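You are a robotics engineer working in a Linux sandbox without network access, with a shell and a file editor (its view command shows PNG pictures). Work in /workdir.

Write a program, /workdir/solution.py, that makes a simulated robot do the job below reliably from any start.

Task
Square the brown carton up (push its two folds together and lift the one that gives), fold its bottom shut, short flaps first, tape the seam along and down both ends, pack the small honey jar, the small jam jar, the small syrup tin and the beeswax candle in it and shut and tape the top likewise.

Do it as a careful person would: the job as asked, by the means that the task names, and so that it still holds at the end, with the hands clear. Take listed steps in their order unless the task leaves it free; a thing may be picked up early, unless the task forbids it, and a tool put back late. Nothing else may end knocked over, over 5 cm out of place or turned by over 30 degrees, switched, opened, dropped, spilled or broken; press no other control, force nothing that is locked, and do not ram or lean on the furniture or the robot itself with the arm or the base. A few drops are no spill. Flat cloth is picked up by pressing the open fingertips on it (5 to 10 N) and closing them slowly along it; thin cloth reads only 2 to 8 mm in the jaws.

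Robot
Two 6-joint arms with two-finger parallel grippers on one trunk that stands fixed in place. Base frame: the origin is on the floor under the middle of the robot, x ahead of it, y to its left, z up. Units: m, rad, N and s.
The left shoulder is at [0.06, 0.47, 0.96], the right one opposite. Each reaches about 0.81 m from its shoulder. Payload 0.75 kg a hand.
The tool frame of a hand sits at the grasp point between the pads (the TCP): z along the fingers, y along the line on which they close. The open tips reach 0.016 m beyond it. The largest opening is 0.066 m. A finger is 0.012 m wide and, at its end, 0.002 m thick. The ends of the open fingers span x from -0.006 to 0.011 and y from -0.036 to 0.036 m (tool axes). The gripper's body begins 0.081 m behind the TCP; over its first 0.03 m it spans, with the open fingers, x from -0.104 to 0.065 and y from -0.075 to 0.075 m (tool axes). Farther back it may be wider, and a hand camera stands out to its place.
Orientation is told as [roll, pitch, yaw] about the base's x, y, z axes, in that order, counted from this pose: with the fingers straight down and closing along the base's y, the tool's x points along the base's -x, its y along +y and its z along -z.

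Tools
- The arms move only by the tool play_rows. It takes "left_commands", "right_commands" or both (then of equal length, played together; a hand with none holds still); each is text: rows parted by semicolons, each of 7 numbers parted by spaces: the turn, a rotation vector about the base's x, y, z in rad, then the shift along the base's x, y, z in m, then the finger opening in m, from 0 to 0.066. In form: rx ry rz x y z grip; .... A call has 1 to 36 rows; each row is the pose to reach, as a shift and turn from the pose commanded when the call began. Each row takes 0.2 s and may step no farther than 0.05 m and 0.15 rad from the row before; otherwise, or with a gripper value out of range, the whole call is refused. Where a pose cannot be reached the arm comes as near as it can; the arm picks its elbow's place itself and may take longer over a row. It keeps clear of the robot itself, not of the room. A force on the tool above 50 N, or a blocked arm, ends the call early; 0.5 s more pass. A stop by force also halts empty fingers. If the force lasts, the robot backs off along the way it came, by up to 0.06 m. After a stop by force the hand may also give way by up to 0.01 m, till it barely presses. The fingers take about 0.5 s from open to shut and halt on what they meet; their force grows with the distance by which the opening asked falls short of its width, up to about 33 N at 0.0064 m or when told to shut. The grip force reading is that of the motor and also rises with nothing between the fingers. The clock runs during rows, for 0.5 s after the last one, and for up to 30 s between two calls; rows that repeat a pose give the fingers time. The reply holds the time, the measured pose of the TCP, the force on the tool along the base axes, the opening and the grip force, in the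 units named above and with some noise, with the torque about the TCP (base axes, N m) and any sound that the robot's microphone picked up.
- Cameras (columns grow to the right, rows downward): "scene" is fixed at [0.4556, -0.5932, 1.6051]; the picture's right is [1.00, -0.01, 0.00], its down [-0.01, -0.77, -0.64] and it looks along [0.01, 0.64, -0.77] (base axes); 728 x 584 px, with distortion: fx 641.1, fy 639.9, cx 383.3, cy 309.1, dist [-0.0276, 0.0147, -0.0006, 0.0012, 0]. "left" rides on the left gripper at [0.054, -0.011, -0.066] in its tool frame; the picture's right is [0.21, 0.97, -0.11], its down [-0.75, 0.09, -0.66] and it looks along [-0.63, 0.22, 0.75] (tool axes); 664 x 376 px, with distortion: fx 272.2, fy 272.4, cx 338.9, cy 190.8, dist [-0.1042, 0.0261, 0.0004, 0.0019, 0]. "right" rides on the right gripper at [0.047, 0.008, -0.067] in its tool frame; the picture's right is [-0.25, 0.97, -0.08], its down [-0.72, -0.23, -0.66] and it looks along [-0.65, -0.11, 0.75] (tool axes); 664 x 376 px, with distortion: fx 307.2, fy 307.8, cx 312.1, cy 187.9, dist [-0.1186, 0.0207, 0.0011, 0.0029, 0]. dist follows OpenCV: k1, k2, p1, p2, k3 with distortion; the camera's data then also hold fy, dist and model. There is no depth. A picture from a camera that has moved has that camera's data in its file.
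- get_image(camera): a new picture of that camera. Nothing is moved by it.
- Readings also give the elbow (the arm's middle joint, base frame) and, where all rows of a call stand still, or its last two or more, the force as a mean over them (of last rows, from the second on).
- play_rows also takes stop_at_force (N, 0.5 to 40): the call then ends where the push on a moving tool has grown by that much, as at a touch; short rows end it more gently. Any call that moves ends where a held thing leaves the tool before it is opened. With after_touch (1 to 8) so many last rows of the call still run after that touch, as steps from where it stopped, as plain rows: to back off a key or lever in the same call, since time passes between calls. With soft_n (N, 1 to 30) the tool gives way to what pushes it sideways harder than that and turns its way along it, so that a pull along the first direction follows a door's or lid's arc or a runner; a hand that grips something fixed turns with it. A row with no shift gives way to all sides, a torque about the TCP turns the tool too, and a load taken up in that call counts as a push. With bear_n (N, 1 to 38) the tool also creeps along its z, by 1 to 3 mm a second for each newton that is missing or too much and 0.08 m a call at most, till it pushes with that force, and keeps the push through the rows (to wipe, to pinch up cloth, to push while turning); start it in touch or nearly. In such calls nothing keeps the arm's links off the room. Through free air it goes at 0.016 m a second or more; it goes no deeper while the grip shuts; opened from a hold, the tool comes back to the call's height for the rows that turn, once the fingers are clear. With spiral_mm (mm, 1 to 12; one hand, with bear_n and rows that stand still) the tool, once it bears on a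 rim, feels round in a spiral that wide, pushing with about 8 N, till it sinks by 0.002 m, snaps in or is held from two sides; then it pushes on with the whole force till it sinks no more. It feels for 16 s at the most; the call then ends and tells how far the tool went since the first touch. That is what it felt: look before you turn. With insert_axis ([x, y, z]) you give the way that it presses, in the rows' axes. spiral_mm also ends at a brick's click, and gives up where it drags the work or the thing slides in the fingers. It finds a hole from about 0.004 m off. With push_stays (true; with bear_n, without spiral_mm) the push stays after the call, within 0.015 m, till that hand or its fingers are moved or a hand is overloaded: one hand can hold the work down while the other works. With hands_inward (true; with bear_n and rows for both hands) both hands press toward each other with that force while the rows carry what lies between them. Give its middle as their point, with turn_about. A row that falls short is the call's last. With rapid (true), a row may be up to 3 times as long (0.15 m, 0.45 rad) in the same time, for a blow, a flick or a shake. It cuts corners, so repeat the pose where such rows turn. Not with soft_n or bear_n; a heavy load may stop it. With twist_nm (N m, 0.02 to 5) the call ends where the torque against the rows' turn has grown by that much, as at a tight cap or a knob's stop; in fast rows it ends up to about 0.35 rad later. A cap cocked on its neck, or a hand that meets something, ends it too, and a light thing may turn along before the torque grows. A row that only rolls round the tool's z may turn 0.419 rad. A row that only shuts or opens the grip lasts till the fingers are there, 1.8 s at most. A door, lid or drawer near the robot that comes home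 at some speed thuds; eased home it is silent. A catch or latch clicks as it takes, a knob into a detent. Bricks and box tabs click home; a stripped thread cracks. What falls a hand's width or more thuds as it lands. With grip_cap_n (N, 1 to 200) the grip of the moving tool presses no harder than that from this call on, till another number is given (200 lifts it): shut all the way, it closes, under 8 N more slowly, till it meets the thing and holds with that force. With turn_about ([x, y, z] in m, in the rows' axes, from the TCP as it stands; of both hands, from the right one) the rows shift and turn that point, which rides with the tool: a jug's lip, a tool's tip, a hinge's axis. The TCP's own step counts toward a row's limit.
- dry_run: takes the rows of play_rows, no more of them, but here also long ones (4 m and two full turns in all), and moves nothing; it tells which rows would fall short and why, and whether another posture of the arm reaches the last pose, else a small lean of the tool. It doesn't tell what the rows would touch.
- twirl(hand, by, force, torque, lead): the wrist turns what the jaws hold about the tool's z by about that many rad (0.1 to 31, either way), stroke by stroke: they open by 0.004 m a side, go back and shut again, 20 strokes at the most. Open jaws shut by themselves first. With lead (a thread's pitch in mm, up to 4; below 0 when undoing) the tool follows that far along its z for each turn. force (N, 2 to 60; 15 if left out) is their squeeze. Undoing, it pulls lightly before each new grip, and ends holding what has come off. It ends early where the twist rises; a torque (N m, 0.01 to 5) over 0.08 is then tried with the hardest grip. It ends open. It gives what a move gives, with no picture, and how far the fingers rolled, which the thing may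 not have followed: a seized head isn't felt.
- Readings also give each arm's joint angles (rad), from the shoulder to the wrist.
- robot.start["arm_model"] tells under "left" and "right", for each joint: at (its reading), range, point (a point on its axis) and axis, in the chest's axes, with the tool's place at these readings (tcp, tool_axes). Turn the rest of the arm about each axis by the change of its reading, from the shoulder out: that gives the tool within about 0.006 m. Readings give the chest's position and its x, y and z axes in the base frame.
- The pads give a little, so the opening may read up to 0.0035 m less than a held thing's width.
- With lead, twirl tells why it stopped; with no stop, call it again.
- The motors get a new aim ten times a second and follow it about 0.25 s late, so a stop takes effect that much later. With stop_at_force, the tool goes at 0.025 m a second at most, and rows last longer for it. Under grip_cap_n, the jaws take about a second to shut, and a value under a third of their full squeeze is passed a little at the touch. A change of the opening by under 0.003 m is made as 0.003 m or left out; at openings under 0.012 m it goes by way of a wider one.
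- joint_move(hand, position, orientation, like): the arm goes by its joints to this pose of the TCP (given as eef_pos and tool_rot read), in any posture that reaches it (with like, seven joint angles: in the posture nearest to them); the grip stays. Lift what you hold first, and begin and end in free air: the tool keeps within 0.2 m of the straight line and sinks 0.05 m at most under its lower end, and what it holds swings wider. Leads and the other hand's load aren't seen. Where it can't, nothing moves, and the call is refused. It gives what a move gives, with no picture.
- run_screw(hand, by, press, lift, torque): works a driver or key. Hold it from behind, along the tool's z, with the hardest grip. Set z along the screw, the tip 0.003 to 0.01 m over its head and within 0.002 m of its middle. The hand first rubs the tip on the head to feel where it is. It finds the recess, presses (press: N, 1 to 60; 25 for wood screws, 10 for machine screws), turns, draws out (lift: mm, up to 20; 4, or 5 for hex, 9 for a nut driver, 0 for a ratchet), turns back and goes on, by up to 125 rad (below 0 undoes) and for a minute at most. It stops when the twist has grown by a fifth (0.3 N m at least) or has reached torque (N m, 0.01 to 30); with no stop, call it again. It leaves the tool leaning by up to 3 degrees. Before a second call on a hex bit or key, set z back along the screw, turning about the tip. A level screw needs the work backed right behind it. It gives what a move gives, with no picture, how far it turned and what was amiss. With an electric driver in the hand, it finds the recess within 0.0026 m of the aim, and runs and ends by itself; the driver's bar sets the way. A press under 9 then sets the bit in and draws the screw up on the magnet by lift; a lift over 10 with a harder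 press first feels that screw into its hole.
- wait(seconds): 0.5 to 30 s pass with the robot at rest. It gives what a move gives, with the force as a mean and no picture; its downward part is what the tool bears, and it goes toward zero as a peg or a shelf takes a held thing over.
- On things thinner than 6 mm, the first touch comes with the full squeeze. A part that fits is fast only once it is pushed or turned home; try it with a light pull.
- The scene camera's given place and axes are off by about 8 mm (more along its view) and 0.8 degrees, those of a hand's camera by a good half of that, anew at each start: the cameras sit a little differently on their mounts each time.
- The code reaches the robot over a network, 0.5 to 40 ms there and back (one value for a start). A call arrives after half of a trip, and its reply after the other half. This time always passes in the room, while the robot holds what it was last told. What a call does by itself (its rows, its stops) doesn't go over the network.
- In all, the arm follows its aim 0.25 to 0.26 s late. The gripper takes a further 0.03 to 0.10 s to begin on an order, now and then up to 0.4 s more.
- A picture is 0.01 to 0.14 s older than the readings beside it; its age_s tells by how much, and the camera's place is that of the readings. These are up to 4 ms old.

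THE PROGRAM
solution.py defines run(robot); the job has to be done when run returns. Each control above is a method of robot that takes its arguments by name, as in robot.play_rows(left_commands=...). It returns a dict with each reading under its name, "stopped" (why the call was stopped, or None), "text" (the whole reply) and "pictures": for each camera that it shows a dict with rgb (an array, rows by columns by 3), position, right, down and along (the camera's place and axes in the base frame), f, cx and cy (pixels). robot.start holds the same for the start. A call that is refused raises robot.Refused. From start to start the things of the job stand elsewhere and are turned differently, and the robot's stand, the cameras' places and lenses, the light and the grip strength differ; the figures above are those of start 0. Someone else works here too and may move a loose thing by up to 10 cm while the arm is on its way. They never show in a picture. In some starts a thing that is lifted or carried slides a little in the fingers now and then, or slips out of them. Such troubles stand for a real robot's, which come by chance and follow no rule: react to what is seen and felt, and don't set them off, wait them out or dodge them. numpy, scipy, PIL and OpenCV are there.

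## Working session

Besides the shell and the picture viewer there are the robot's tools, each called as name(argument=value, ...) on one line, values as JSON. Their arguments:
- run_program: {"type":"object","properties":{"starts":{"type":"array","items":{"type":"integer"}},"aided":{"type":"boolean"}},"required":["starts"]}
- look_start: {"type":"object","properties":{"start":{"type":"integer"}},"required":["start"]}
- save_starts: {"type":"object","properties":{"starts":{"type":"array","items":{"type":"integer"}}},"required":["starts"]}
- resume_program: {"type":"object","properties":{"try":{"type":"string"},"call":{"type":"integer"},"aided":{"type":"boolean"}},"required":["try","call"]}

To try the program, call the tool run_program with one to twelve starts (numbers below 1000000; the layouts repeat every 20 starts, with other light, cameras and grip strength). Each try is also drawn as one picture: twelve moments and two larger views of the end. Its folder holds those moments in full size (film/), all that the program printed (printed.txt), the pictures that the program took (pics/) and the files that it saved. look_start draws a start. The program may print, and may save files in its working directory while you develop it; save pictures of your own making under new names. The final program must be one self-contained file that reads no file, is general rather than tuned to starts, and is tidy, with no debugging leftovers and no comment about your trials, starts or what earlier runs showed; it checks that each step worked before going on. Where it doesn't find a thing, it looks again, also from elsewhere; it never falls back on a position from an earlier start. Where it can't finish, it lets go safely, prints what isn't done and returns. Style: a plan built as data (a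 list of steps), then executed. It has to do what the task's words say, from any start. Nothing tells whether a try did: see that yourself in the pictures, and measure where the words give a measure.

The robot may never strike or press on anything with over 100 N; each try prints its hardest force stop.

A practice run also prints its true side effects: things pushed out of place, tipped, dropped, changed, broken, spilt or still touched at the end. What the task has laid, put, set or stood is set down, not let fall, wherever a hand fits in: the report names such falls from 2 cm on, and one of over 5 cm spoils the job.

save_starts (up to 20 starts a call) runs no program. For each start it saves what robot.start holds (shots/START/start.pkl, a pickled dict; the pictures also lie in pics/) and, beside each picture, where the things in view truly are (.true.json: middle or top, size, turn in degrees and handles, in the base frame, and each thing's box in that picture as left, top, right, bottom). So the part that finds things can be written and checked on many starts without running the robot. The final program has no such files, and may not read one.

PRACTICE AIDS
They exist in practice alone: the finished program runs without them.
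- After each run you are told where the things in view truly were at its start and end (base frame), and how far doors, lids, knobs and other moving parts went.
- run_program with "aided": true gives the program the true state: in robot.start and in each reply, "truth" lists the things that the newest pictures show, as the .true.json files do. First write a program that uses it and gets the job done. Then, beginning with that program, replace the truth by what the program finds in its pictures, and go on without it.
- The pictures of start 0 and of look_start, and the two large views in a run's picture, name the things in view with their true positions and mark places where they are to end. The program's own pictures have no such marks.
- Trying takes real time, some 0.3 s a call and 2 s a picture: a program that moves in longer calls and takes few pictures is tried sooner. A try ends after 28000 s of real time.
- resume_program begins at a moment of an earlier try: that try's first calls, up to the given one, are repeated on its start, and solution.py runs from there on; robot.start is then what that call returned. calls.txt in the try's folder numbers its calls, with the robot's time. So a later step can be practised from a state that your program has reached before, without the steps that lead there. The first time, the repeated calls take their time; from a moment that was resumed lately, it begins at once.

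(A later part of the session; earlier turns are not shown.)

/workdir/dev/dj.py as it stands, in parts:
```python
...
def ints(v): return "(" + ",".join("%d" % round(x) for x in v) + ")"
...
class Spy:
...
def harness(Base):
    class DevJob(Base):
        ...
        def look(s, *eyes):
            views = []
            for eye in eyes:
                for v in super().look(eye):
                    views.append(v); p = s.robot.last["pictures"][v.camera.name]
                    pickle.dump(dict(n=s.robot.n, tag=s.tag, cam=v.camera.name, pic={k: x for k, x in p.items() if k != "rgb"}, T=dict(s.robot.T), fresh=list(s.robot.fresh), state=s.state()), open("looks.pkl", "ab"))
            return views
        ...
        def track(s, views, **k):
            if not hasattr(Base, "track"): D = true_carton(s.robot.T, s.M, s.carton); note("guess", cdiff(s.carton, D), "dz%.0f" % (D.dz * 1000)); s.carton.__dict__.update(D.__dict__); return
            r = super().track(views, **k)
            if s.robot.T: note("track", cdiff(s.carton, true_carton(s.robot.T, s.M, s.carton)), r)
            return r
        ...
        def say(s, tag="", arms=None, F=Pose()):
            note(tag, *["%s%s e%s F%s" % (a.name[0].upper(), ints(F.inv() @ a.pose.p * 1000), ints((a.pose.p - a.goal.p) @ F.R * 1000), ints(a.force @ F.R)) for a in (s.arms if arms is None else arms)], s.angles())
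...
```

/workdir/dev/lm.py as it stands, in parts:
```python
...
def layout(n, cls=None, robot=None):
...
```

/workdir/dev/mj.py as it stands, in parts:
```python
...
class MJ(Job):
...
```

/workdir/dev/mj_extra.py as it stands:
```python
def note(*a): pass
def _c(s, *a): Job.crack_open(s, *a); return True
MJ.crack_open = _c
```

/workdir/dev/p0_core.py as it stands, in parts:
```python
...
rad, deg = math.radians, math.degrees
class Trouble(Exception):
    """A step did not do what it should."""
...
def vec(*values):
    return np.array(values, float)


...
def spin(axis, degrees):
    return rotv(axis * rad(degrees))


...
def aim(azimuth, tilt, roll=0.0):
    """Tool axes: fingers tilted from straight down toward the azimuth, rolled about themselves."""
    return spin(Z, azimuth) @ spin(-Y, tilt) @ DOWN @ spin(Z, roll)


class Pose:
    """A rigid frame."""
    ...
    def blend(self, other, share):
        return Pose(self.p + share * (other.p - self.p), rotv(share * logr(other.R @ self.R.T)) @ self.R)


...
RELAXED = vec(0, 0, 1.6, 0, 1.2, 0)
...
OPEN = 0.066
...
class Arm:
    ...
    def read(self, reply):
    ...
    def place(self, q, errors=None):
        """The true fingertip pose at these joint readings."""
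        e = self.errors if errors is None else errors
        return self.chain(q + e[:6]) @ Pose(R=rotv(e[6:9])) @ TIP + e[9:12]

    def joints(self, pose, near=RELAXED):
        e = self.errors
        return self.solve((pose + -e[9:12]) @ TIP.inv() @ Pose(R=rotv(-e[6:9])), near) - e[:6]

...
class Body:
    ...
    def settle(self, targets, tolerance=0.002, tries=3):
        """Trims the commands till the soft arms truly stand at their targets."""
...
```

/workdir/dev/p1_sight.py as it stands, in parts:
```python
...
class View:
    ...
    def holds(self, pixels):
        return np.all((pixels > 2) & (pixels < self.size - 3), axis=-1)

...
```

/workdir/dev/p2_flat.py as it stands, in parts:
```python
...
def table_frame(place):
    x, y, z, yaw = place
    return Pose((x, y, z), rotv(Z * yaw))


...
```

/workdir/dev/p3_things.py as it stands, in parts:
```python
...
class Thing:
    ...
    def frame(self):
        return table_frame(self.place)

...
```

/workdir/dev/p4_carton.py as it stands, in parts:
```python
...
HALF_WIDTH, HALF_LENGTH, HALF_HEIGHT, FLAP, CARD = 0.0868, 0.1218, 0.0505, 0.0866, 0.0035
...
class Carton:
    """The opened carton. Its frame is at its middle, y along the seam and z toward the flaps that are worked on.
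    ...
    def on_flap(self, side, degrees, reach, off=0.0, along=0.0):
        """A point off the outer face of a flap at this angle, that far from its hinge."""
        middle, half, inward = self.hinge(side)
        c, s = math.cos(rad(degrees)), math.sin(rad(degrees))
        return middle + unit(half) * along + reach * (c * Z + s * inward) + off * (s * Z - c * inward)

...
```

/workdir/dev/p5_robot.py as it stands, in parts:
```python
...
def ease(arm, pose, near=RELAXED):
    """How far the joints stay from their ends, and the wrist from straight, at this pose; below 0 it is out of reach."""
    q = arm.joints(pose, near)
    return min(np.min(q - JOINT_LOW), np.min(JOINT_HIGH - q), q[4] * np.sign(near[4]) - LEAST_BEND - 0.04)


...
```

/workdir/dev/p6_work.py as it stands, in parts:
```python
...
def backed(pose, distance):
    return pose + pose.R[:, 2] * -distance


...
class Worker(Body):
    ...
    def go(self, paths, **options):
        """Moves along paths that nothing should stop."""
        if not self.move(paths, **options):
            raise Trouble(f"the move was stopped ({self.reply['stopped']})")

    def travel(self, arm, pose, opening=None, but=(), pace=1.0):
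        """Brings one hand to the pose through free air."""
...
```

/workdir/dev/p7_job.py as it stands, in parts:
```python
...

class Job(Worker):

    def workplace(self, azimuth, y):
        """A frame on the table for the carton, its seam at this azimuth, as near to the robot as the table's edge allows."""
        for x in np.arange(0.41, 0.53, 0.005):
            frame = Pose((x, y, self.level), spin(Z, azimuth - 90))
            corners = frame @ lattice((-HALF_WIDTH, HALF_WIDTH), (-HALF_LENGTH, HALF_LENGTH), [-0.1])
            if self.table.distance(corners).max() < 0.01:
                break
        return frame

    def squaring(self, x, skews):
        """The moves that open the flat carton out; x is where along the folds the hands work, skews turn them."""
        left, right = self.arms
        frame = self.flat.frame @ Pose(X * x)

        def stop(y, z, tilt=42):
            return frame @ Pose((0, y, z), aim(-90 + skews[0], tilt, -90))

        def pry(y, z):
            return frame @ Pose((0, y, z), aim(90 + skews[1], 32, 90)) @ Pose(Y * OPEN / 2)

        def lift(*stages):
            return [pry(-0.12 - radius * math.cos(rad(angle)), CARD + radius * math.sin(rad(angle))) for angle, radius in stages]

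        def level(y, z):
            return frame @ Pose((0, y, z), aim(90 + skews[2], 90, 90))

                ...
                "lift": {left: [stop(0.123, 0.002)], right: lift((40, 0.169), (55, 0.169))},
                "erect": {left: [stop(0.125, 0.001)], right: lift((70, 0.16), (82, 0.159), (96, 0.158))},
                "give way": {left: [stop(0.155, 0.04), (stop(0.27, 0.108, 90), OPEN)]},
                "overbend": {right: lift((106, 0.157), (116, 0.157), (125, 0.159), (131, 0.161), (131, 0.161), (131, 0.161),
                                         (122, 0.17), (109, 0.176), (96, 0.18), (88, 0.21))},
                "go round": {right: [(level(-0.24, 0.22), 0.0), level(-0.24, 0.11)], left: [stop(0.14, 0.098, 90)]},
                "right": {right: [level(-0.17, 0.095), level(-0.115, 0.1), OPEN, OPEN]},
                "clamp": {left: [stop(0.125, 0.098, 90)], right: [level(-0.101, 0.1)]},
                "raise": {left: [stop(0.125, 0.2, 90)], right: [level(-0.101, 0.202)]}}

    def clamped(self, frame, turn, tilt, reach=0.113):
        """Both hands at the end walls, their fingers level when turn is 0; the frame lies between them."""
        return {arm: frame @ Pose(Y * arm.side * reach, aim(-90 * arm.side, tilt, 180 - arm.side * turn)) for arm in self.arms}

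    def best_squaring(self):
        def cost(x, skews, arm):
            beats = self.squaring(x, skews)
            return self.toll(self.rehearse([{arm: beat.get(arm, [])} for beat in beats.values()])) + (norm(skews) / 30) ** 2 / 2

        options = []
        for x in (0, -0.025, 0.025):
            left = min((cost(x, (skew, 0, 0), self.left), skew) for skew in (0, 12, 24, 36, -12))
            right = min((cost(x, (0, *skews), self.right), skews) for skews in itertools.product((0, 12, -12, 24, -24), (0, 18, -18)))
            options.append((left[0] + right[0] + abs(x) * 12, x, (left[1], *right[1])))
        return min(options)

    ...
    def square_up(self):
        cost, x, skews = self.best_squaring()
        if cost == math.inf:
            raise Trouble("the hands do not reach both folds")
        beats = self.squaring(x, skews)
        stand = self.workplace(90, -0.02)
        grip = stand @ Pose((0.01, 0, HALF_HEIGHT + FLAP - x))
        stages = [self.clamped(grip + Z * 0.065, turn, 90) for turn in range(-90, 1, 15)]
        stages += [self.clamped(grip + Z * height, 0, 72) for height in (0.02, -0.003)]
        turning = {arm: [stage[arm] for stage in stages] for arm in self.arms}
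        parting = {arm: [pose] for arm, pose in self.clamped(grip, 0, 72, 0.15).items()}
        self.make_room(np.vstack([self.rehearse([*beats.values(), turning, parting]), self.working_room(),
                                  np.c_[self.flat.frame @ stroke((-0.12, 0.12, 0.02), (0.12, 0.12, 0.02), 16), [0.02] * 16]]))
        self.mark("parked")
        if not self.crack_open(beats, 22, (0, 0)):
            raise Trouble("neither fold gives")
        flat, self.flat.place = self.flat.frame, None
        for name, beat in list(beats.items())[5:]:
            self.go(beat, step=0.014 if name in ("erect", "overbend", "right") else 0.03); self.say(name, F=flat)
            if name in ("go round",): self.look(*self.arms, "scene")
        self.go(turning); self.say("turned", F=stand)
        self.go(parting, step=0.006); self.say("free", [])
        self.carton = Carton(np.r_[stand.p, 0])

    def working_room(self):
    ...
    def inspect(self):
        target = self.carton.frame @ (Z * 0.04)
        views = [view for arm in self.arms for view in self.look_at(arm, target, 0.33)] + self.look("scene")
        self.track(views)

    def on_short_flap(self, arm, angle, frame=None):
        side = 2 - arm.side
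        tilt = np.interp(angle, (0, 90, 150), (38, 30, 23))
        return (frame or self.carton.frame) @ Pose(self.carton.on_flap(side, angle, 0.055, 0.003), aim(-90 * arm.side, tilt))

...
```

```bash
cd /workdir/dev && python3 - <<'E'
s=open("p7_job.py").read()
s=s.replace('''    def squaring(self, x, skews):
        """The moves that open the flat carton out; x is where along the folds the hands work, skews turn them."""''','''    def squaring(self, x, skews):
        """The moves that open the flat carton out; x is where along the folds the hands work, skews turn and tilt them."""''')
s=s.replace('''        def pry(y, z):
            return frame @ Pose((0, y, z), aim(90 + skews[1], 32, 90)) @ Pose(Y * OPEN / 2)
''','''        def pry(y, z, angle=0):
            return frame @ Pose((0, y, z), aim(90 + skews[1], 32 + np.interp(angle, (55, 116), (0, skews[3])), 90)) @ Pose(Y * OPEN / 2)
''')
s=s.replace("CARD + radius * math.sin(rad(angle))) for angle","CARD + radius * math.sin(rad(angle)), angle) for angle")
s=s.replace('''                "raise": {left: [stop(0.125, 0.2, 90)], right: [level(-0.101, 0.202)]}}''','''                "raise": {left: [stop(0.122, 0.135, 90), stop(0.12, 0.218, 90)], right: [level(-0.101, 0.107), level(-0.098, 0.19)]}}''')
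s=s.replace('''    def clamped(self, frame, turn, tilt, reach=0.113):
        """Both hands at the end walls, their fingers level when turn is 0; the frame lies between them."""
        return {arm: frame @ Pose(Y * arm.side * reach, aim(-90 * arm.side, tilt, 180 - arm.side * turn)) for arm in self.arms}
''','''    def clamped(self, frame, turn, tilt, reach=0.109, stagger=0.0):
        """Both hands at the end walls, their fingers level when turn is 0; the frame lies between them."""
        return {arm: frame @ Pose(spin(Y, turn) @ vec(stagger, reach, 0) * arm.side, aim(-90 * arm.side, tilt, 180 - arm.side * turn))
                for arm in self.arms}
''')
s=s.replace('''            left = min((cost(x, (skew, 0, 0), self.left), skew) for skew in (0, 12, 24, 36, -12))
            right = min((cost(x, (0, *skews), self.right), skews) for skews in itertools.product((0, 12, -12, 24, -24), (0, 18, -18)))''','''            left = min((cost(x, (skew, 0, 0, 0), self.left), skew) for skew in (0, 12, 24, 36, -12))
            right = min((cost(x, (0, *skews), self.right), skews)
                        for skews in itertools.product((0, 12, -12, 24, -24), (0, 18, -18), (0, 13, 26)))''')
s=s.replace('''        stages = [self.clamped(grip + Z * 0.065, turn, 90) for turn in range(-90, 1, 15)]
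        stages += [self.clamped(grip + Z * height, 0, 72) for height in (0.02, -0.003)]
        turning = {arm: [stage[arm] for stage in stages] for arm in self.arms}
        parting = {arm: [pose] for arm, pose in self.clamped(grip, 0, 72, 0.15).items()}
''','''        turning = in_step([self.clamped(grip + Z * 0.065, turn, 90, stagger=0.014) for turn in range(-90, 1, 15)]
                          + [self.clamped(grip + Z * height, 0, 72, stagger=0.014) for height in (0.02, -0.003)])
        parting = in_step([self.clamped(grip, 0, 72, reach, stagger) for reach, stagger in ((0.118, 0), (0.118, -0.035), (0.15, -0.035))])
''')
s=s.replace('''class Job(Worker):
''','''def in_step(stages):
    """Turns stages, each with a waypoint for every arm, into the arms' paths."""
    return {arm: [stage[arm] for stage in stages] for arm in stages[0]}


class Job(Worker):
''')
s=s.replace('''        self.carton = Carton(np.r_[stand.p, 0])
''','''        self.carton = Carton(np.r_[stand.p, rad(18)])
        self.carton.shear[0] = rad(-20)
''')
i=s.index("    def on_short_flap")
s=s[:i]+'''    def folding(self, carton, skew=0):
        """The moves that fold the flaps of the square carton. No flap stays down by itself, so the hands take turns at holding."""
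        left, right = self.arms

        def short(angle, reach=0.055, off=0.003):
            return carton.frame @ Pose(carton.on_flap(3, angle, reach, off, -0.04), aim(90 - skew, 35))

        def astride(angle, reach=0.055, roll=15, x=0.043, off=0.003):
            return carton.frame @ Pose(carton.on_flap(1, angle, reach, off, -x), aim(-90, 40, roll)) @ Pose(Y * OPEN / 2)

        def near(angle, off=0.005):
            return carton.frame @ Pose(carton.on_flap(2, angle, 0.07, off, 0.04), aim(27, 38))

        def far(angle, off=0.005):
            return carton.frame @ Pose(carton.on_flap(0, angle, 0.07, off, 0.04), aim(-103, 38))

        def seam(z):
            return carton.frame @ Pose((0.003, 0.03, HALF_HEIGHT + z), aim(-90, 42))

        return {"to the first": {right: [(short(-40), 0.0)]},
                "first short flap": {right: [short(0), short(30), short(60, 0.045), short(90, 0.03), short(90, 0.03, 0.0)]},
                "to the second": {left: [(astride(-30), OPEN)]},
                "second short flap": {left: [astride(0), astride(30), astride(60, 0.045), astride(90, 0.03, off=0.001)]},
                "lock them": {left: [astride(90, 0.03, 45, 0.038, 0.001), astride(90, 0.03, 72, 0.035, 0.001)]},
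                "let the first go": {right: [short(90, 0.02, 0.03), short(90, -0.04, 0.05), near(-30, 0.01) + carton.frame.R @ vec(0, -0.12, 0), near(-20)]},
                "near long flap": {right: [near(0), near(25), near(48)]},
                "let the second go": {left: [astride(90, -0.005, 72, 0.035, 0.012), astride(90, -0.03, 60, 0.035, 0.02),
                                             (far(20, 0.02) + carton.frame.R @ vec(0, 0.12, 0), 0.0), far(5, 0.01)]},
                "long flaps": {left: [far(30), far(50), far(70), far(92)], right: [near(48), near(50), near(70), near(92)]},
                "hold them": {left: [far(92, 0.017), (seam(0.016), 0.04), seam(0.016), seam(0.002)]},
                "let them go": {right: [near(90, 0.06)]}}

    def drag_to_work(self):
        """Takes the standing carton by its near flap and draws it to where it is taped; the hand keeps hold of it."""
        left, carton = self.left, self.carton

        def pinch():
            return carton.frame @ Pose(carton.on_flap(2, 0, FLAP - 0.025, 0, -0.055), aim(-90, 35))

        self.inspect()
        self.travel(left, backed(pinch(), 0.06), 0.04)
        self.go({left: [pinch()] * 2 + [0.0] * 4}, step=0.015); self.say("pinch %.4f" % left.width, [left], F=carton.frame)
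        if not 0.0003 < left.width < 0.006:
            raise Trouble("the fingers missed the flap")
        carton.place, carton.shear[0] = np.r_[self.workplace(128, -0.07).p, rad(38)], 0
        self.go({left: [pinch() + Z * 0.002] * 2}, step=0.01, turn=0.06)
        self.settle({left: pinch() + Z * 0.001}); self.say("dragged", [left], F=carton.frame)

    def fold(self):
        left, right = self.arms
        for name, beat in self.folding(self.carton).items():
            if name.startswith("to the"):
                [(arm, [(pose, opening)])] = beat.items()
                if arm is left and left.grip == 0:
                    self.go({left: [0.04] * 3 + [backed(left.goal, 0.06)]}, step=0.02)
                self.travel(arm, pose, opening)
            else:
                self.go({arm: path + path[-1:] for arm, path in beat.items()}, step=0.012, turn=0.1); self.say(name, F=self.carton.frame)
                self.track(self.look(*self.arms, "scene"), peek=True)
'''
open("p7_job.py","w").write(s)
s=open("dj.py").read()
s=s.replace('''s.carton.__dict__.update(D.__dict__); return
''','''k.get("peek") or s.carton.__dict__.update(D.__dict__); return
''')
open("dj.py","w").write(s)
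E
cat >> mj_extra.py <<'E'
def _d(s):
    s.between["left"] = 0.002; Job.drag_to_work(s); s.between["left"] = 0
MJ.drag_to_work = _d
E
(python3 mj.py "square_up drag_to_work fold" 0 1 2 3 4 5 6 7 8 9 > /tmp/a.txt 2>&1 &) ; python3 mj.py "square_up drag_to_work fold" 10 11 12 13 14 15 16 17 18 19 > /tmp/b.txt 2>&1; sleep 5; cat /tmp/a.txt /tmp/b.txt | cut -c1-220
```

```text
0 fold the right arm does not reach [ 0.538 -0.222  0.975] (joints [ 0.27  1.01  0.28  0.63  2.03 -1.73]) ['fold:179', 'go:54'] hon(40,28)(53,29) jam(42,-26)(46,-39) can(57,-24)(58,-33)
1 ok 149s/9s jam(47,22)(41,35) syr(36,24)(32,32) can(49,-32)(40,-36)
2 ok 149s/9s hon(53,17)(64,26) syr(36,23)(31,26) can(29,-34)(25,-33)
3 ok 134s/6s hon(55,-18)(58,-42) can(48,-19)(49,-45)
4 ok 148s/8s hon(52,-23)(59,-28) syr(47,38)(37,39) can(35,-26)(34,-31)
5 ok 136s/7s jam(39,18)(46,32) syr(57,20)(43,41)
6 ok 151s/13s jam(53,-22)(49,-40) syr(41,32)(31,33) tap(59,-35)(67,-37)
10 ok 132s/7s syr(55,26)(65,29) can(38,-32)(43,-36)
11 ok 132s/7s hon(37,-36)(32,-40) can(44,16)(56,23)
12 fold the right arm does not reach [ 0.546 -0.223  0.954] (joints [ 0.26  1.08  0.21  0.63  2.03 -1.74]) ['fold:177', 'travel:66', 'go:54'] syr(47,-34)(41,-39)
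13 ok 135s/6s hon(37,-34)(47,-40) can(45,25)(44,32)
14 ok 120s/5s syr(39,31)(38,36)
15 ok 135s/7s hon(36,-37)(34,-52) can(51,20)(65,30)
16 ok 132s/7s jam(44,-29)(37,-34) syr(35,28)(56,35)
17 ok 135s/7s hon(54,20)(47,32) jam(36,-37)(38,-42)
18 ok 120s/6s can(41,34)(32,33)
19 ok 137s/7s hon(47,24)(46,33) jam(54,16)(37,36)
```

```bash
cd /workdir/dev && tail -3 /tmp/a.txt | cut -c1-200; ./mkd survey square_up drag_to_work fold
```

```text
5 ok 136s/7s jam(39,18)(46,32) syr(57,20)(43,41)
6 ok 151s/13s jam(53,-22)(49,-40) syr(41,32)(31,33) tap(59,-35)(67,-37)
7 ok 149s/9s hon(35,25)(31,26) jam(48,26)(43,33) syr(30,-39)(28,-39)
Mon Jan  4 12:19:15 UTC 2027
```

run_program(starts=[8,4], aided=true)

```text
start 8: the program ran to its end; ended at 216 s after 146 calls; force stops 0; side effects: gift carton is still touched; gift carton left is still touched; gift carton back bottom is still touched; gift carton right bottom is still touched; picture: runs/061_start8/film.png
truly, at the start (base frame, m): brown carton middle [0.453, 0.035, 0.733], turned -101.0 degrees; small honey jar middle [0.37, -0.324, 0.765], turned -25.0 degrees; brown carton inside top [0.41, 0.044, 0.82], turned -101.0 degrees; small jam jar middle [0.614, 0.293, 0.762], turned -13.0 degrees; small syrup tin middle [0.603, 0.22, 0.767], turned 33.0 degrees; beeswax candle middle [0.602, -0.31, 0.76], turned -23.0 degrees; brown carton back bottom flap middle [0.329, -0.114, 0.743], turned to 0.0 degrees (shut 90.0, open 0.0); brown carton back wall middle [0.422, -0.131, 0.743], turned to 178.0 degrees (shut 90.0, open 0.0); brown carton left bottom flap middle [0.372, 0.087, 0.74], turned to 0.0 degrees (shut 90.0, open 0.0); brown carton front bottom flap middle [0.361, 0.053, 0.733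], turned to 0.0 degrees (shut 90.0, open 0.0); brown carton back top flap middle [0.514, -0.149, 0.743], turned to 0.0 degrees (shut 90.0, open 0.0); brown carton left wall middle [0.46, 0.07, 0.74], turned to 2.0 degrees (shut 90.0, open 0.0); brown carton left top flap middle [0.548, 0.053, 0.74], turned to 0.0 degrees (shut 90.0, open 0.0); brown carton front top flap middle [0.546, 0.018, 0.733], turned to 0.0 degrees (shut 90.0, open 0.0); red tape gun middle [0.451, -0.45, 0.76], turned 31.0 degrees
truly, at the end (base frame, m): brown carton middle [0.267, -0.041, 0.867], turned -37.0 degrees; small honey jar middle [0.337, -0.45, 0.765], turned -24.0 degrees; brown carton inside top [0.318, 0.029, 0.912], turned -37.0 degrees; small jam jar middle [0.614, 0.293, 0.762], turned -13.0 degrees; small syrup tin middle [0.603, 0.22, 0.767], turned 33.0 degrees; beeswax candle middle [0.602, -0.31, 0.76], turned -23.0 degrees; brown carton back bottom flap middle [0.43, -0.028, 0.966], turned to 11.8 degrees (shut 90.0, open 0.0); brown carton right bottom flap middle [0.446, -0.109, 0.965], turned to -6.9 degrees (shut 90.0, open 0.0); brown carton back wall middle [0.439, -0.023, 0.873], turned to 138.0 degrees (shut 90.0, open 0.0); brown carton right wall middle [0.449, -0.106, 0.875], turned to 42.0 degrees (shut 90.0, open 0.0); brown carton front bottom flap middle [0.257, -0.048, 0.959], turned to -14.5 degrees (shut 90.0, open 0.0); brown carton left bottom flap middle [0.255, 0.029, 0.952], turned to 20.3 degrees (shut 90.0, open 0.0); brown carton back top flap middle [0.442, -0.025, 0.779], turned to 0.0 degrees (shut 90.0, open 0.0); brown carton right top flap middle [0.453, -0.109, 0.785], turned to -1.3 degrees (shut 90.0, open 0.0); brown carton left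 wall middle [0.257, 0.042, 0.864], turned to 42.0 degrees (shut 90.0, open 0.0); brown carton left top flap middle [0.261, 0.04, 0.774], turned to -0.1 degrees (shut 90.0, open 0.0)
truly, parts that move: brown carton back bottom flap turns from 90 (shut) to 0 (open) degrees: 0 at the start, -3.2 to 11.8 on the way, 11.8 at the end; brown carton back wall turns from 90 (shut) to 0 (open) degrees: 178 at the start, 63.4 to 178 on the way, 138 at the end; brown carton left bottom flap turns from 90 (shut) to 0 (open) degrees: 0 at the start, 0 to 82.2 on the way, 20.3 at the end; brown carton front bottom flap turns from 90 (shut) to 0 (open) degrees: 0 at the start, -21.6 to 0.1 on the way, -14.5 at the end; brown carton back top flap turns from 90 (shut) to 0 (open) degrees: 0 at the start, -0.5 to 5.8 on the way, 0 at the end; brown carton left wall turns from 90 (shut) to 0 (open) degrees: 2 at the start, 2 to 116.6 on the way, 42 at the end; brown carton left top flap turns from 90 (shut) to 0 (open) degrees: 0 at the start, -0.1 to 1.4 on the way, -0.1 at the end; brown carton front top flap turns from 90 (shut) to 0 (open) degrees: 0 at the start, -0.2 to 2.3 on the way, 0.1 at the end

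start 4: the program ran to its end; ended at 249 s after 166 calls; force stops 0; side effects: gift carton left bottom is still touched; picture: runs/061_start4/film.png
truly, at the start (base frame, m): brown carton middle [0.47, 0.139, 0.745], turned -92.0 degrees; small honey jar middle [0.519, -0.234, 0.778], turned -9.0 degrees; brown carton inside top [0.426, 0.141, 0.832], turned -92.0 degrees; small jam jar middle [0.287, 0.295, 0.775], turned -81.0 degrees; small syrup tin middle [0.471, 0.38, 0.779], turned 126.0 degrees; beeswax candle middle [0.35, -0.257, 0.773], turned 48.0 degrees; brown carton back bottom flap middle [0.37, -0.027, 0.755], turned to 0.0 degrees (shut 90.0, open 0.0); brown carton back wall middle [0.464, -0.031, 0.755], turned to 178.0 degrees (shut 90.0, open 0.0); brown carton left bottom flap middle [0.382, 0.178, 0.752], turned to 0.0 degrees (shut 90.0, open 0.0); brown carton left wall middle [0.472, 0.174, 0.752], turned to 2.0 degrees (shut 90.0, open 0.0); brown carton front bottom flap middle [0.376, 0.143, 0.745], turned to 0.0 degrees (shut 90.0, open 0.0); brown carton back top flap middle [0.557, -0.034, 0.755], turned to 0.0 degrees (shut 90.0, open 0.0); brown carton left top flap middle [0.561, 0.171, 0.752], turned to 0.0 degrees (shut 90.0, open 0.0); brown carton front top flap middle [0.564, 0.135, 0.745], turned to 0.0 degrees (shut 90.0, open 0.0); red tape gun middle [0.482, -0.413, 0.773], turned 15.0 degrees
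truly, at the end (base frame, m): brown carton middle [0.441, -0.15, 0.88], turned -66.0 degrees; small jam jar middle [0.287, 0.295, 0.775], turned -81.0 degrees; small syrup tin middle [0.366, 0.399, 0.779], turned 130.0 degrees; beeswax candle middle [0.346, -0.337, 0.773], turned 48.0 degrees; brown carton front bottom flap middle [0.441, -0.15, 0.974], turned to 1.1 degrees (shut 90.0, open 0.0); brown carton left bottom flap middle [0.479, -0.026, 0.964], turned to 30.1 degrees (shut 90.0, open 0.0); brown carton left wall middle [0.471, -0.006, 0.88], turned to 87.7 degrees (shut 90.0, open 0.0); brown carton right bottom flap middle [0.558, -0.196, 0.952], turned to 55.0 degrees (shut 90.0, open 0.0); brown carton left top flap middle [0.471, -0.006, 0.79], turned to 0.1 degrees (shut 90.0, open 0.0); brown carton back bottom flap middle [0.602, -0.084, 0.974], turned to -1.3 degrees (shut 90.0, open 0.0); brown carton front top flap middle [0.44, -0.15, 0.786], turned to -1.3 degrees (shut 90.0, open 0.0); brown carton right wall middle [0.571, -0.228, 0.88], turned to 87.7 degrees (shut 90.0, open 0.0); brown carton back wall middle [0.601, -0.084, 0.88], turned to 92.3 degrees (shut 90.0, open 0.0); brown carton back top flap middle [0.6, -0.085, 0.786], turned to 2.5 degrees (shut 90.0, open 0.0); brown carton right top flap middle [0.571, -0.228, 0.79], turned to 0.0 degrees (shut 90.0, open 0.0); red tape gun middle [0.482, -0.413, 0.773], turned 15.0 degrees
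truly, parts that move: brown carton back bottom flap turns from 90 (shut) to 0 (open) degrees: 0 at the start, -8.1 to 0 on the way, -1.3 at the end; brown carton back wall turns from 90 (shut) to 0 (open) degrees: 178 at the start, 62.8 to 178 on the way, 92.3 at the end; brown carton left bottom flap turns from 90 (shut) to 0 (open) degrees: 0 at the start, 0 to 34.9 on the way, 30.1 at the end; brown carton left wall turns from 90 (shut) to 0 (open) degrees: 2 at the start, 2 to 117.2 on the way, 87.7 at the end; brown carton front bottom flap turns from 90 (shut) to 0 (open) degrees: 0 at the start, -1.1 to 1.6 on the way, 1.1 at the end; brown carton back top flap turns from 90 (shut) to 0 (open) degrees: 0 at the start, 0 to 5.2 on the way, 2.5 at the end; brown carton left top flap turns from 90 (shut) to 0 (open) degrees: 0 at the start, 0 to 0.1 on the way, 0.1 at the end; brown carton front top flap turns from 90 (shut) to 0 (open) degrees: 0 at the start, -2 to 5.5 on the way, -1.3 at the end
```

```bash
cd /workdir/dev && ./nt 61 parked | grep -v -e "^touch" -e "^down" -e "^give" -e "^go round"
```

```text
== 061_start4
MARK parked call 92 t=135.2
crack L(4,120,9) e(10,28,-7) F(2,24,-6) R(2,-248,93) e(18,-28,-3) F(-7,-28,4) lw=26
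lift L(3,122,8) e(3,8,-2) F(6,4,-2) R(-1,-188,162) e(6,-6,2) F(-10,-13,2) lw=55
radius 0.16681603100300077
erect L(0,132,-1) e(0,7,-2) F(0,4,4) R(1,-81,200) e(1,1,14) F(-11,-14,8) lw=95
overbend L(0,270,105) e(0,0,-3) F(-7,-3,5) R(1,-105,233) e(1,0,-4) F(-1,-1,-6) lw=60
right L(-2,140,94) e(-2,0,-4) F(4,1,-6) R(0,-115,97) e(0,0,-3) F(-9,-7,5) lw=86
clamp L(1,136,94) e(1,11,-4) F(5,13,-6) R(9,-111,96) e(9,-10,-4) F(-9,-20,6) lw=86
raise L(4,136,215) e(4,16,-3) F(10,15,-5) R(11,-111,179) e(11,-13,-11) F(11,-4,-9) lw=96
turned L(26,111,135) e(2,2,1) F(-8,5,3) R(-4,-113,133) e(0,-4,-1) F(-7,-5,3) lw=117
free lw=98
MARK square_up call 119 t=185.3
guess (-42,-13,0) yaw37 sh-20/7 fl(0,0,0,0)/(0,0,0,0) dz-1
pinch 0.0024 L(-87,45,109) e(-1,1,-3) F(2,0,4) lw=75
dragged L(-87,55,112) e(0,0,-2) F(4,12,-3) lw=63
MARK drag_to_work call 127 t=207.1
first short flap L(-85,56,110) e(2,1,-4) F(6,13,-2) R(-35,-87,72) e(5,5,25) F(6,-2,28) kb=-8 kt=3 lw=83 rb=58
guess (-2,6,0) yaw-1 sh0/-7 fl(0,0,0,0)/(-8,0,-1,58) dz-0
second short flap L(77,86,55) e(3,1,2) F(1,5,8) R(-38,-95,50) e(2,-3,3) F(2,-2,8) kt=2 ft=3 lb=4 lw=88 rb=94
guess (-37,24,0) yaw18 sh0/-3 fl(0,0,0,0)/(-2,4,0,94) dz3
lock them L(59,70,66) e(14,2,-2) F(6,13,-1) R(-39,-98,49) e(1,-6,3) F(-2,-4,10) ft=6 lb=35 lw=88 rb=94
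guess (-55,28,0) yaw27 sh0/-2 fl(0,0,0,0)/(-2,35,0,94) dz0
let the first go L(47,69,67) e(2,1,-1) F(0,11,2) R(-115,-40,115) e(0,0,0) F(-8,-2,-3) kt=2 lb=27 lw=87 rb=55
guess (-48,44,0) yaw23 sh0/-3 fl(0,0,0,0)/(-2,27,0,55) dz-1
near long flap L(46,68,67) e(1,1,-1) F(0,11,0) R(-39,-40,102) e(-1,0,1) F(-11,0,0) kt=5 lb=19 lw=88 rb=55
guess (-65,56,0) yaw19 sh0/-2 fl(0,0,0,0)/(-1,19,2,55) dz2
let the second go L(91,40,121) e(0,0,0) F(-2,12,-3) R(-39,-40,102) e(0,0,1) F(-10,0,-1) kt=4 lb=15 lw=87 rb=55
guess (-64,55,0) yaw19 sh0/-2 fl(0,0,0,0)/(-1,15,2,55) dz3
long flaps L(19,41,52) e(2,1,-1) F(2,7,5) R(-16,-40,59) e(1,0,6) F(-1,-1,11) kt=3 ft=-2 lb=17 lw=87 rb=55
guess (-87,85,0) yaw13 sh0/-3 fl(0,0,0,0)/(-1,17,1,55) dz-1
hold them L(7,29,60) e(4,-1,8) F(3,6,10) R(-15,-40,59) e(1,0,6) F(1,-1,10) kt=3 ft=-2 lb=31 lw=88 rb=55
guess (-88,84,0) yaw13 sh0/-2 fl(0,0,0,0)/(-1,31,1,55) dz-1
let them go L(6,29,61) e(3,-1,8) F(2,2,12) R(-18,-39,109) e(-1,1,-1) F(1,1,-5) kt=2 lb=30 lw=88 rb=55
guess (-87,85,0) yaw13 sh0/-2 fl(0,0,0,0)/(-1,30,1,55) dz-1
MARK fold call 166 t=249.2
== 061_start8
MARK parked call 71 t=104.4
crack L(1,121,6) e(12,33,-10) F(-3,24,-6) R(5,-247,95) e(12,-18,-1) F(-2,-26,4) lw=26
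lift L(-1,124,1) e(1,12,-8) F(10,3,-8) R(0,-188,160) e(4,-4,1) F(-5,-11,3) lw=54
radius 0.17331192840624102
erect L(-1,124,1) e(-1,-1,0) F(-2,2,9) R(7,-79,191) e(7,-3,13) F(-6,-15,9) lw=98
overbend L(-2,271,105) e(-2,1,-3) F(-8,-3,5) R(0,-99,227) e(0,1,-4) F(7,10,0) lw=67
right L(1,141,95) e(1,1,-3) F(0,1,3) R(-1,-116,96) e(-1,-1,-4) F(-5,-6,4) lw=73
clamp L(7,140,95) e(7,15,-3) F(-11,13,9) R(5,-108,94) e(5,-7,-6) F(-7,-19,7) lw=85
raise L(13,142,215) e(13,22,-3) F(11,15,-6) R(8,-107,181) e(8,-9,-9) F(7,-9,-8) lw=93
turned L(21,110,135) e(-3,1,1) F(-8,4,4) R(-3,-110,140) e(1,-1,5) F(-6,-4,4) lw=62
free lw=62
MARK square_up call 98 t=153.5
guess (40,-25,0) yaw-12 sh-20/-26 fl(0,0,0,0)/(0,0,0,0) dz-1
pinch 0.0024 L(-77,93,110) e(0,0,-2) F(0,8,0) lw=63
dragged L(-86,54,112) e(2,1,-4) F(4,14,-4) lw=71
MARK drag_to_work call 107 t=173.8
first short flap L(-91,56,112) e(-4,2,-4) F(1,15,-3) R(-39,-97,45) e(1,-6,-2) F(5,-4,6) lw=117
guess (15,-40,0) yaw0 sh0/26 fl(0,0,0,0)/(0,0,-1,2) dz0
second short flap L(75,74,88) e(0,-11,35) F(2,-14,28) R(-40,-96,43) e(0,-5,-3) F(2,-1,3) lb=63 lw=87
guess (18,-55,0) yaw-7 sh0/-3 fl(0,0,0,0)/(0,63,-2,1) dz1
lock them L(47,65,75) e(2,-2,7) F(0,11,3) R(-40,-96,43) e(0,-5,-3) F(2,-2,4) kb=4 lb=82 lw=90
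guess (65,-81,0) yaw17 sh0/-0 fl(0,0,0,0)/(4,82,-2,1) dz-1
let the first go L(47,65,75) e(2,-2,7) F(0,11,3) R(-116,-39,116) e(-1,1,1) F(-2,-1,-4) kb=4 lb=82 lw=90
guess (65,-81,0) yaw18 sh0/0 fl(0,0,0,0)/(4,82,-2,1) dz-1
near long flap L(47,65,75) e(2,-2,7) F(0,11,4) R(-38,-40,101) e(0,0,0) F(-10,-1,0) kb=4 lb=82 lw=90
guess (65,-81,0) yaw18 sh0/0 fl(0,0,0,0)/(4,82,-2,1) dz-1
let the second go L(89,43,115) e(-2,3,-6) F(-3,21,-5) R(-37,-48,101) e(1,-8,0) F(-6,-5,0) fb=-22 lb=52 lw=71
guess (4,-61,0) yaw-2 sh0/-18 fl(0,0,0,0)/(0,52,-22,2) dz47
long flaps L(42,36,84) e(25,-4,30) F(12,-3,28) R(-17,-44,56) e(0,-4,3) F(-3,-4,8) kb=-3 kt=6 fb=-15 ft=2 lb=23 lw=46 rt=-2
guess (31,-83,0) yaw-7 sh0/-42 fl(0,0,0,0)/(-3,23,-15,1) dz7
hold them L(27,23,87) e(24,-7,34) F(12,-6,22) R(-17,-44,53) e(0,-4,0) F(1,-6,6) kb=6 fb=-15 lb=21 lw=43 rb=-3
guess (25,-84,0) yaw-13 sh0/-45 fl(0,0,0,0)/(6,21,-15,-3) dz1
let them go L(22,23,86) e(19,-7,34) F(9,-8,21) R(-18,-44,106) e(-1,-4,-5) F(-2,-3,-8) kb=12 fb=-14 lb=20 lw=42 rb=-7
guess (20,-85,0) yaw-14 sh0/-46 fl(0,0,0,0)/(12,20,-15,-7) dz1
MARK fold call 146 t=216.1
```

```bash
cd /workdir/dev
cat > t5.py <<'E'
exec(open("lm.py").read())
J=[layout(n) for n in range(20)]
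print([ints(np.r_[j.flat.place[:2]*100,deg(j.flat.place[3])]) for j in J]); print([round(j.workplace(90,-0.02).p[0]*100) for j in J],[round(j.workplace(128,-0.07).p[0]*100) for j in J])
NEG=RELAXED*(1,1,1,1,-1,1)
def tip(j,arm,tilt,roll,az):
    C=Carton(np.r_[j.flat.frame@(Y*-0.035),j.flat.place[3]]); C.shear[0]=rad(-24)
    grip=Pose(C.on_flap(0,0,FLAP-0.02,0,0.05*arm.side),aim(-90*arm.side,tilt,roll))
    a,b=table_frame(C.place),j.workplace(az,-0.02)
    return [a.blend(b,1+t/90)@Pose(Z*(0.137*math.cos(rad(t))-0.08*math.sin(rad(t))),spin(Y,t))@grip for t in range(-90,1,10)]
for name in ("right","left"):
  for near in (RELAXED,NEG):
    for roll in (0,180):
      for tilt in (20,35,50,65):
        out=[]
        for j in J:
            arm=getattr(j,name); P=tip(j,arm,tilt,roll,100); P=[backed(P[0],0.05)]+P
            q=np.array([arm.joints(p,near) for p in P]); e=min(ease(arm,p,near) for p in P)
            out.append(-99 if np.abs(np.diff(q,axis=0)).max()>2 else e*100)
        if max(out)>0: print(name,near[4],roll,tilt,ints(out))
E
python3 t5.py
```

```text
['(46,8,10)', '(49,1,-1)', '(41,3,-13)', '(44,15,-1)', '(47,14,-2)', '(45,-3,-14)', '(44,13,4)', '(43,1,-12)', '(45,4,-11)', '(43,1,-22)', '(43,0,-11)', '(38,-4,5)', '(47,-1,4)', '(44,4,-17)', '(43,10,-13)', '(45,-2,-9)', '(42,6,7)', '(46,-3,-22)', '(43,3,5)', '(48,1,-25)']
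[43, 41, 41, 41, 41, 41, 41, 41, 41, 41, 41, 41, 44, 41, 41, 42, 41, 41, 41, 41] [47, 41, 41, 42, 41, 41, 42, 41, 42, 41, 41, 41, 49, 41, 41, 46, 41, 41, 44, 41]
right 1.2 0 20 (2,22,23,17,12,15,17,14,22,15,17,11,-12,21,20,-12,22,20,18,17)
right 1.2 0 35 (-99,-99,11,3,3,3,-3,5,3,19,4,-99,-99,14,15,-7,-99,13,-99,19)
right 1.2 180 50 (5,-99,-99,-99,-99,-99,-99,-99,-99,-99,-99,-14,7,-99,-99,-99,-14,-99,-11,-99)
right 1.2 180 65 (50,32,-99,-8,-4,-99,17,-99,-99,-99,-99,20,39,-99,-99,-5,34,-99,38,-99)
right -1.2 0 50 (26,20,-5,1,3,1,11,-2,0,-99,0,-11,18,-8,-10,11,21,-7,22,-99)
right -1.2 0 65 (43,31,24,40,40,15,48,23,29,27,19,8,27,33,31,11,30,24,28,28)
left 1.2 0 35 (30,20,10,12,11,11,21,14,9,-6,15,41,12,3,4,16,31,-7,31,-99)
left 1.2 0 50 (-7,-99,-99,-99,-99,-99,-99,-99,-99,-99,-99,2,-13,-99,-99,-99,-7,-99,-6,-99)
left 1.2 180 50 (-99,-99,-13,-99,-9,-9,-99,-99,-7,3,-99,-99,-99,0,-1,-99,-99,2,-99,11)
left 1.2 180 65 (-99,15,29,30,31,28,9,27,30,38,26,-99,-9,36,36,24,-99,36,-99,43)
left -1.2 0 50 (-99,-99,-9,-10,-9,-10,-99,-12,-8,2,-13,-99,-99,-1,-2,-15,-99,1,-99,10)
left -1.2 0 65 (13,20,28,19,30,27,21,26,29,37,25,3,14,35,28,24,12,36,12,43)
```

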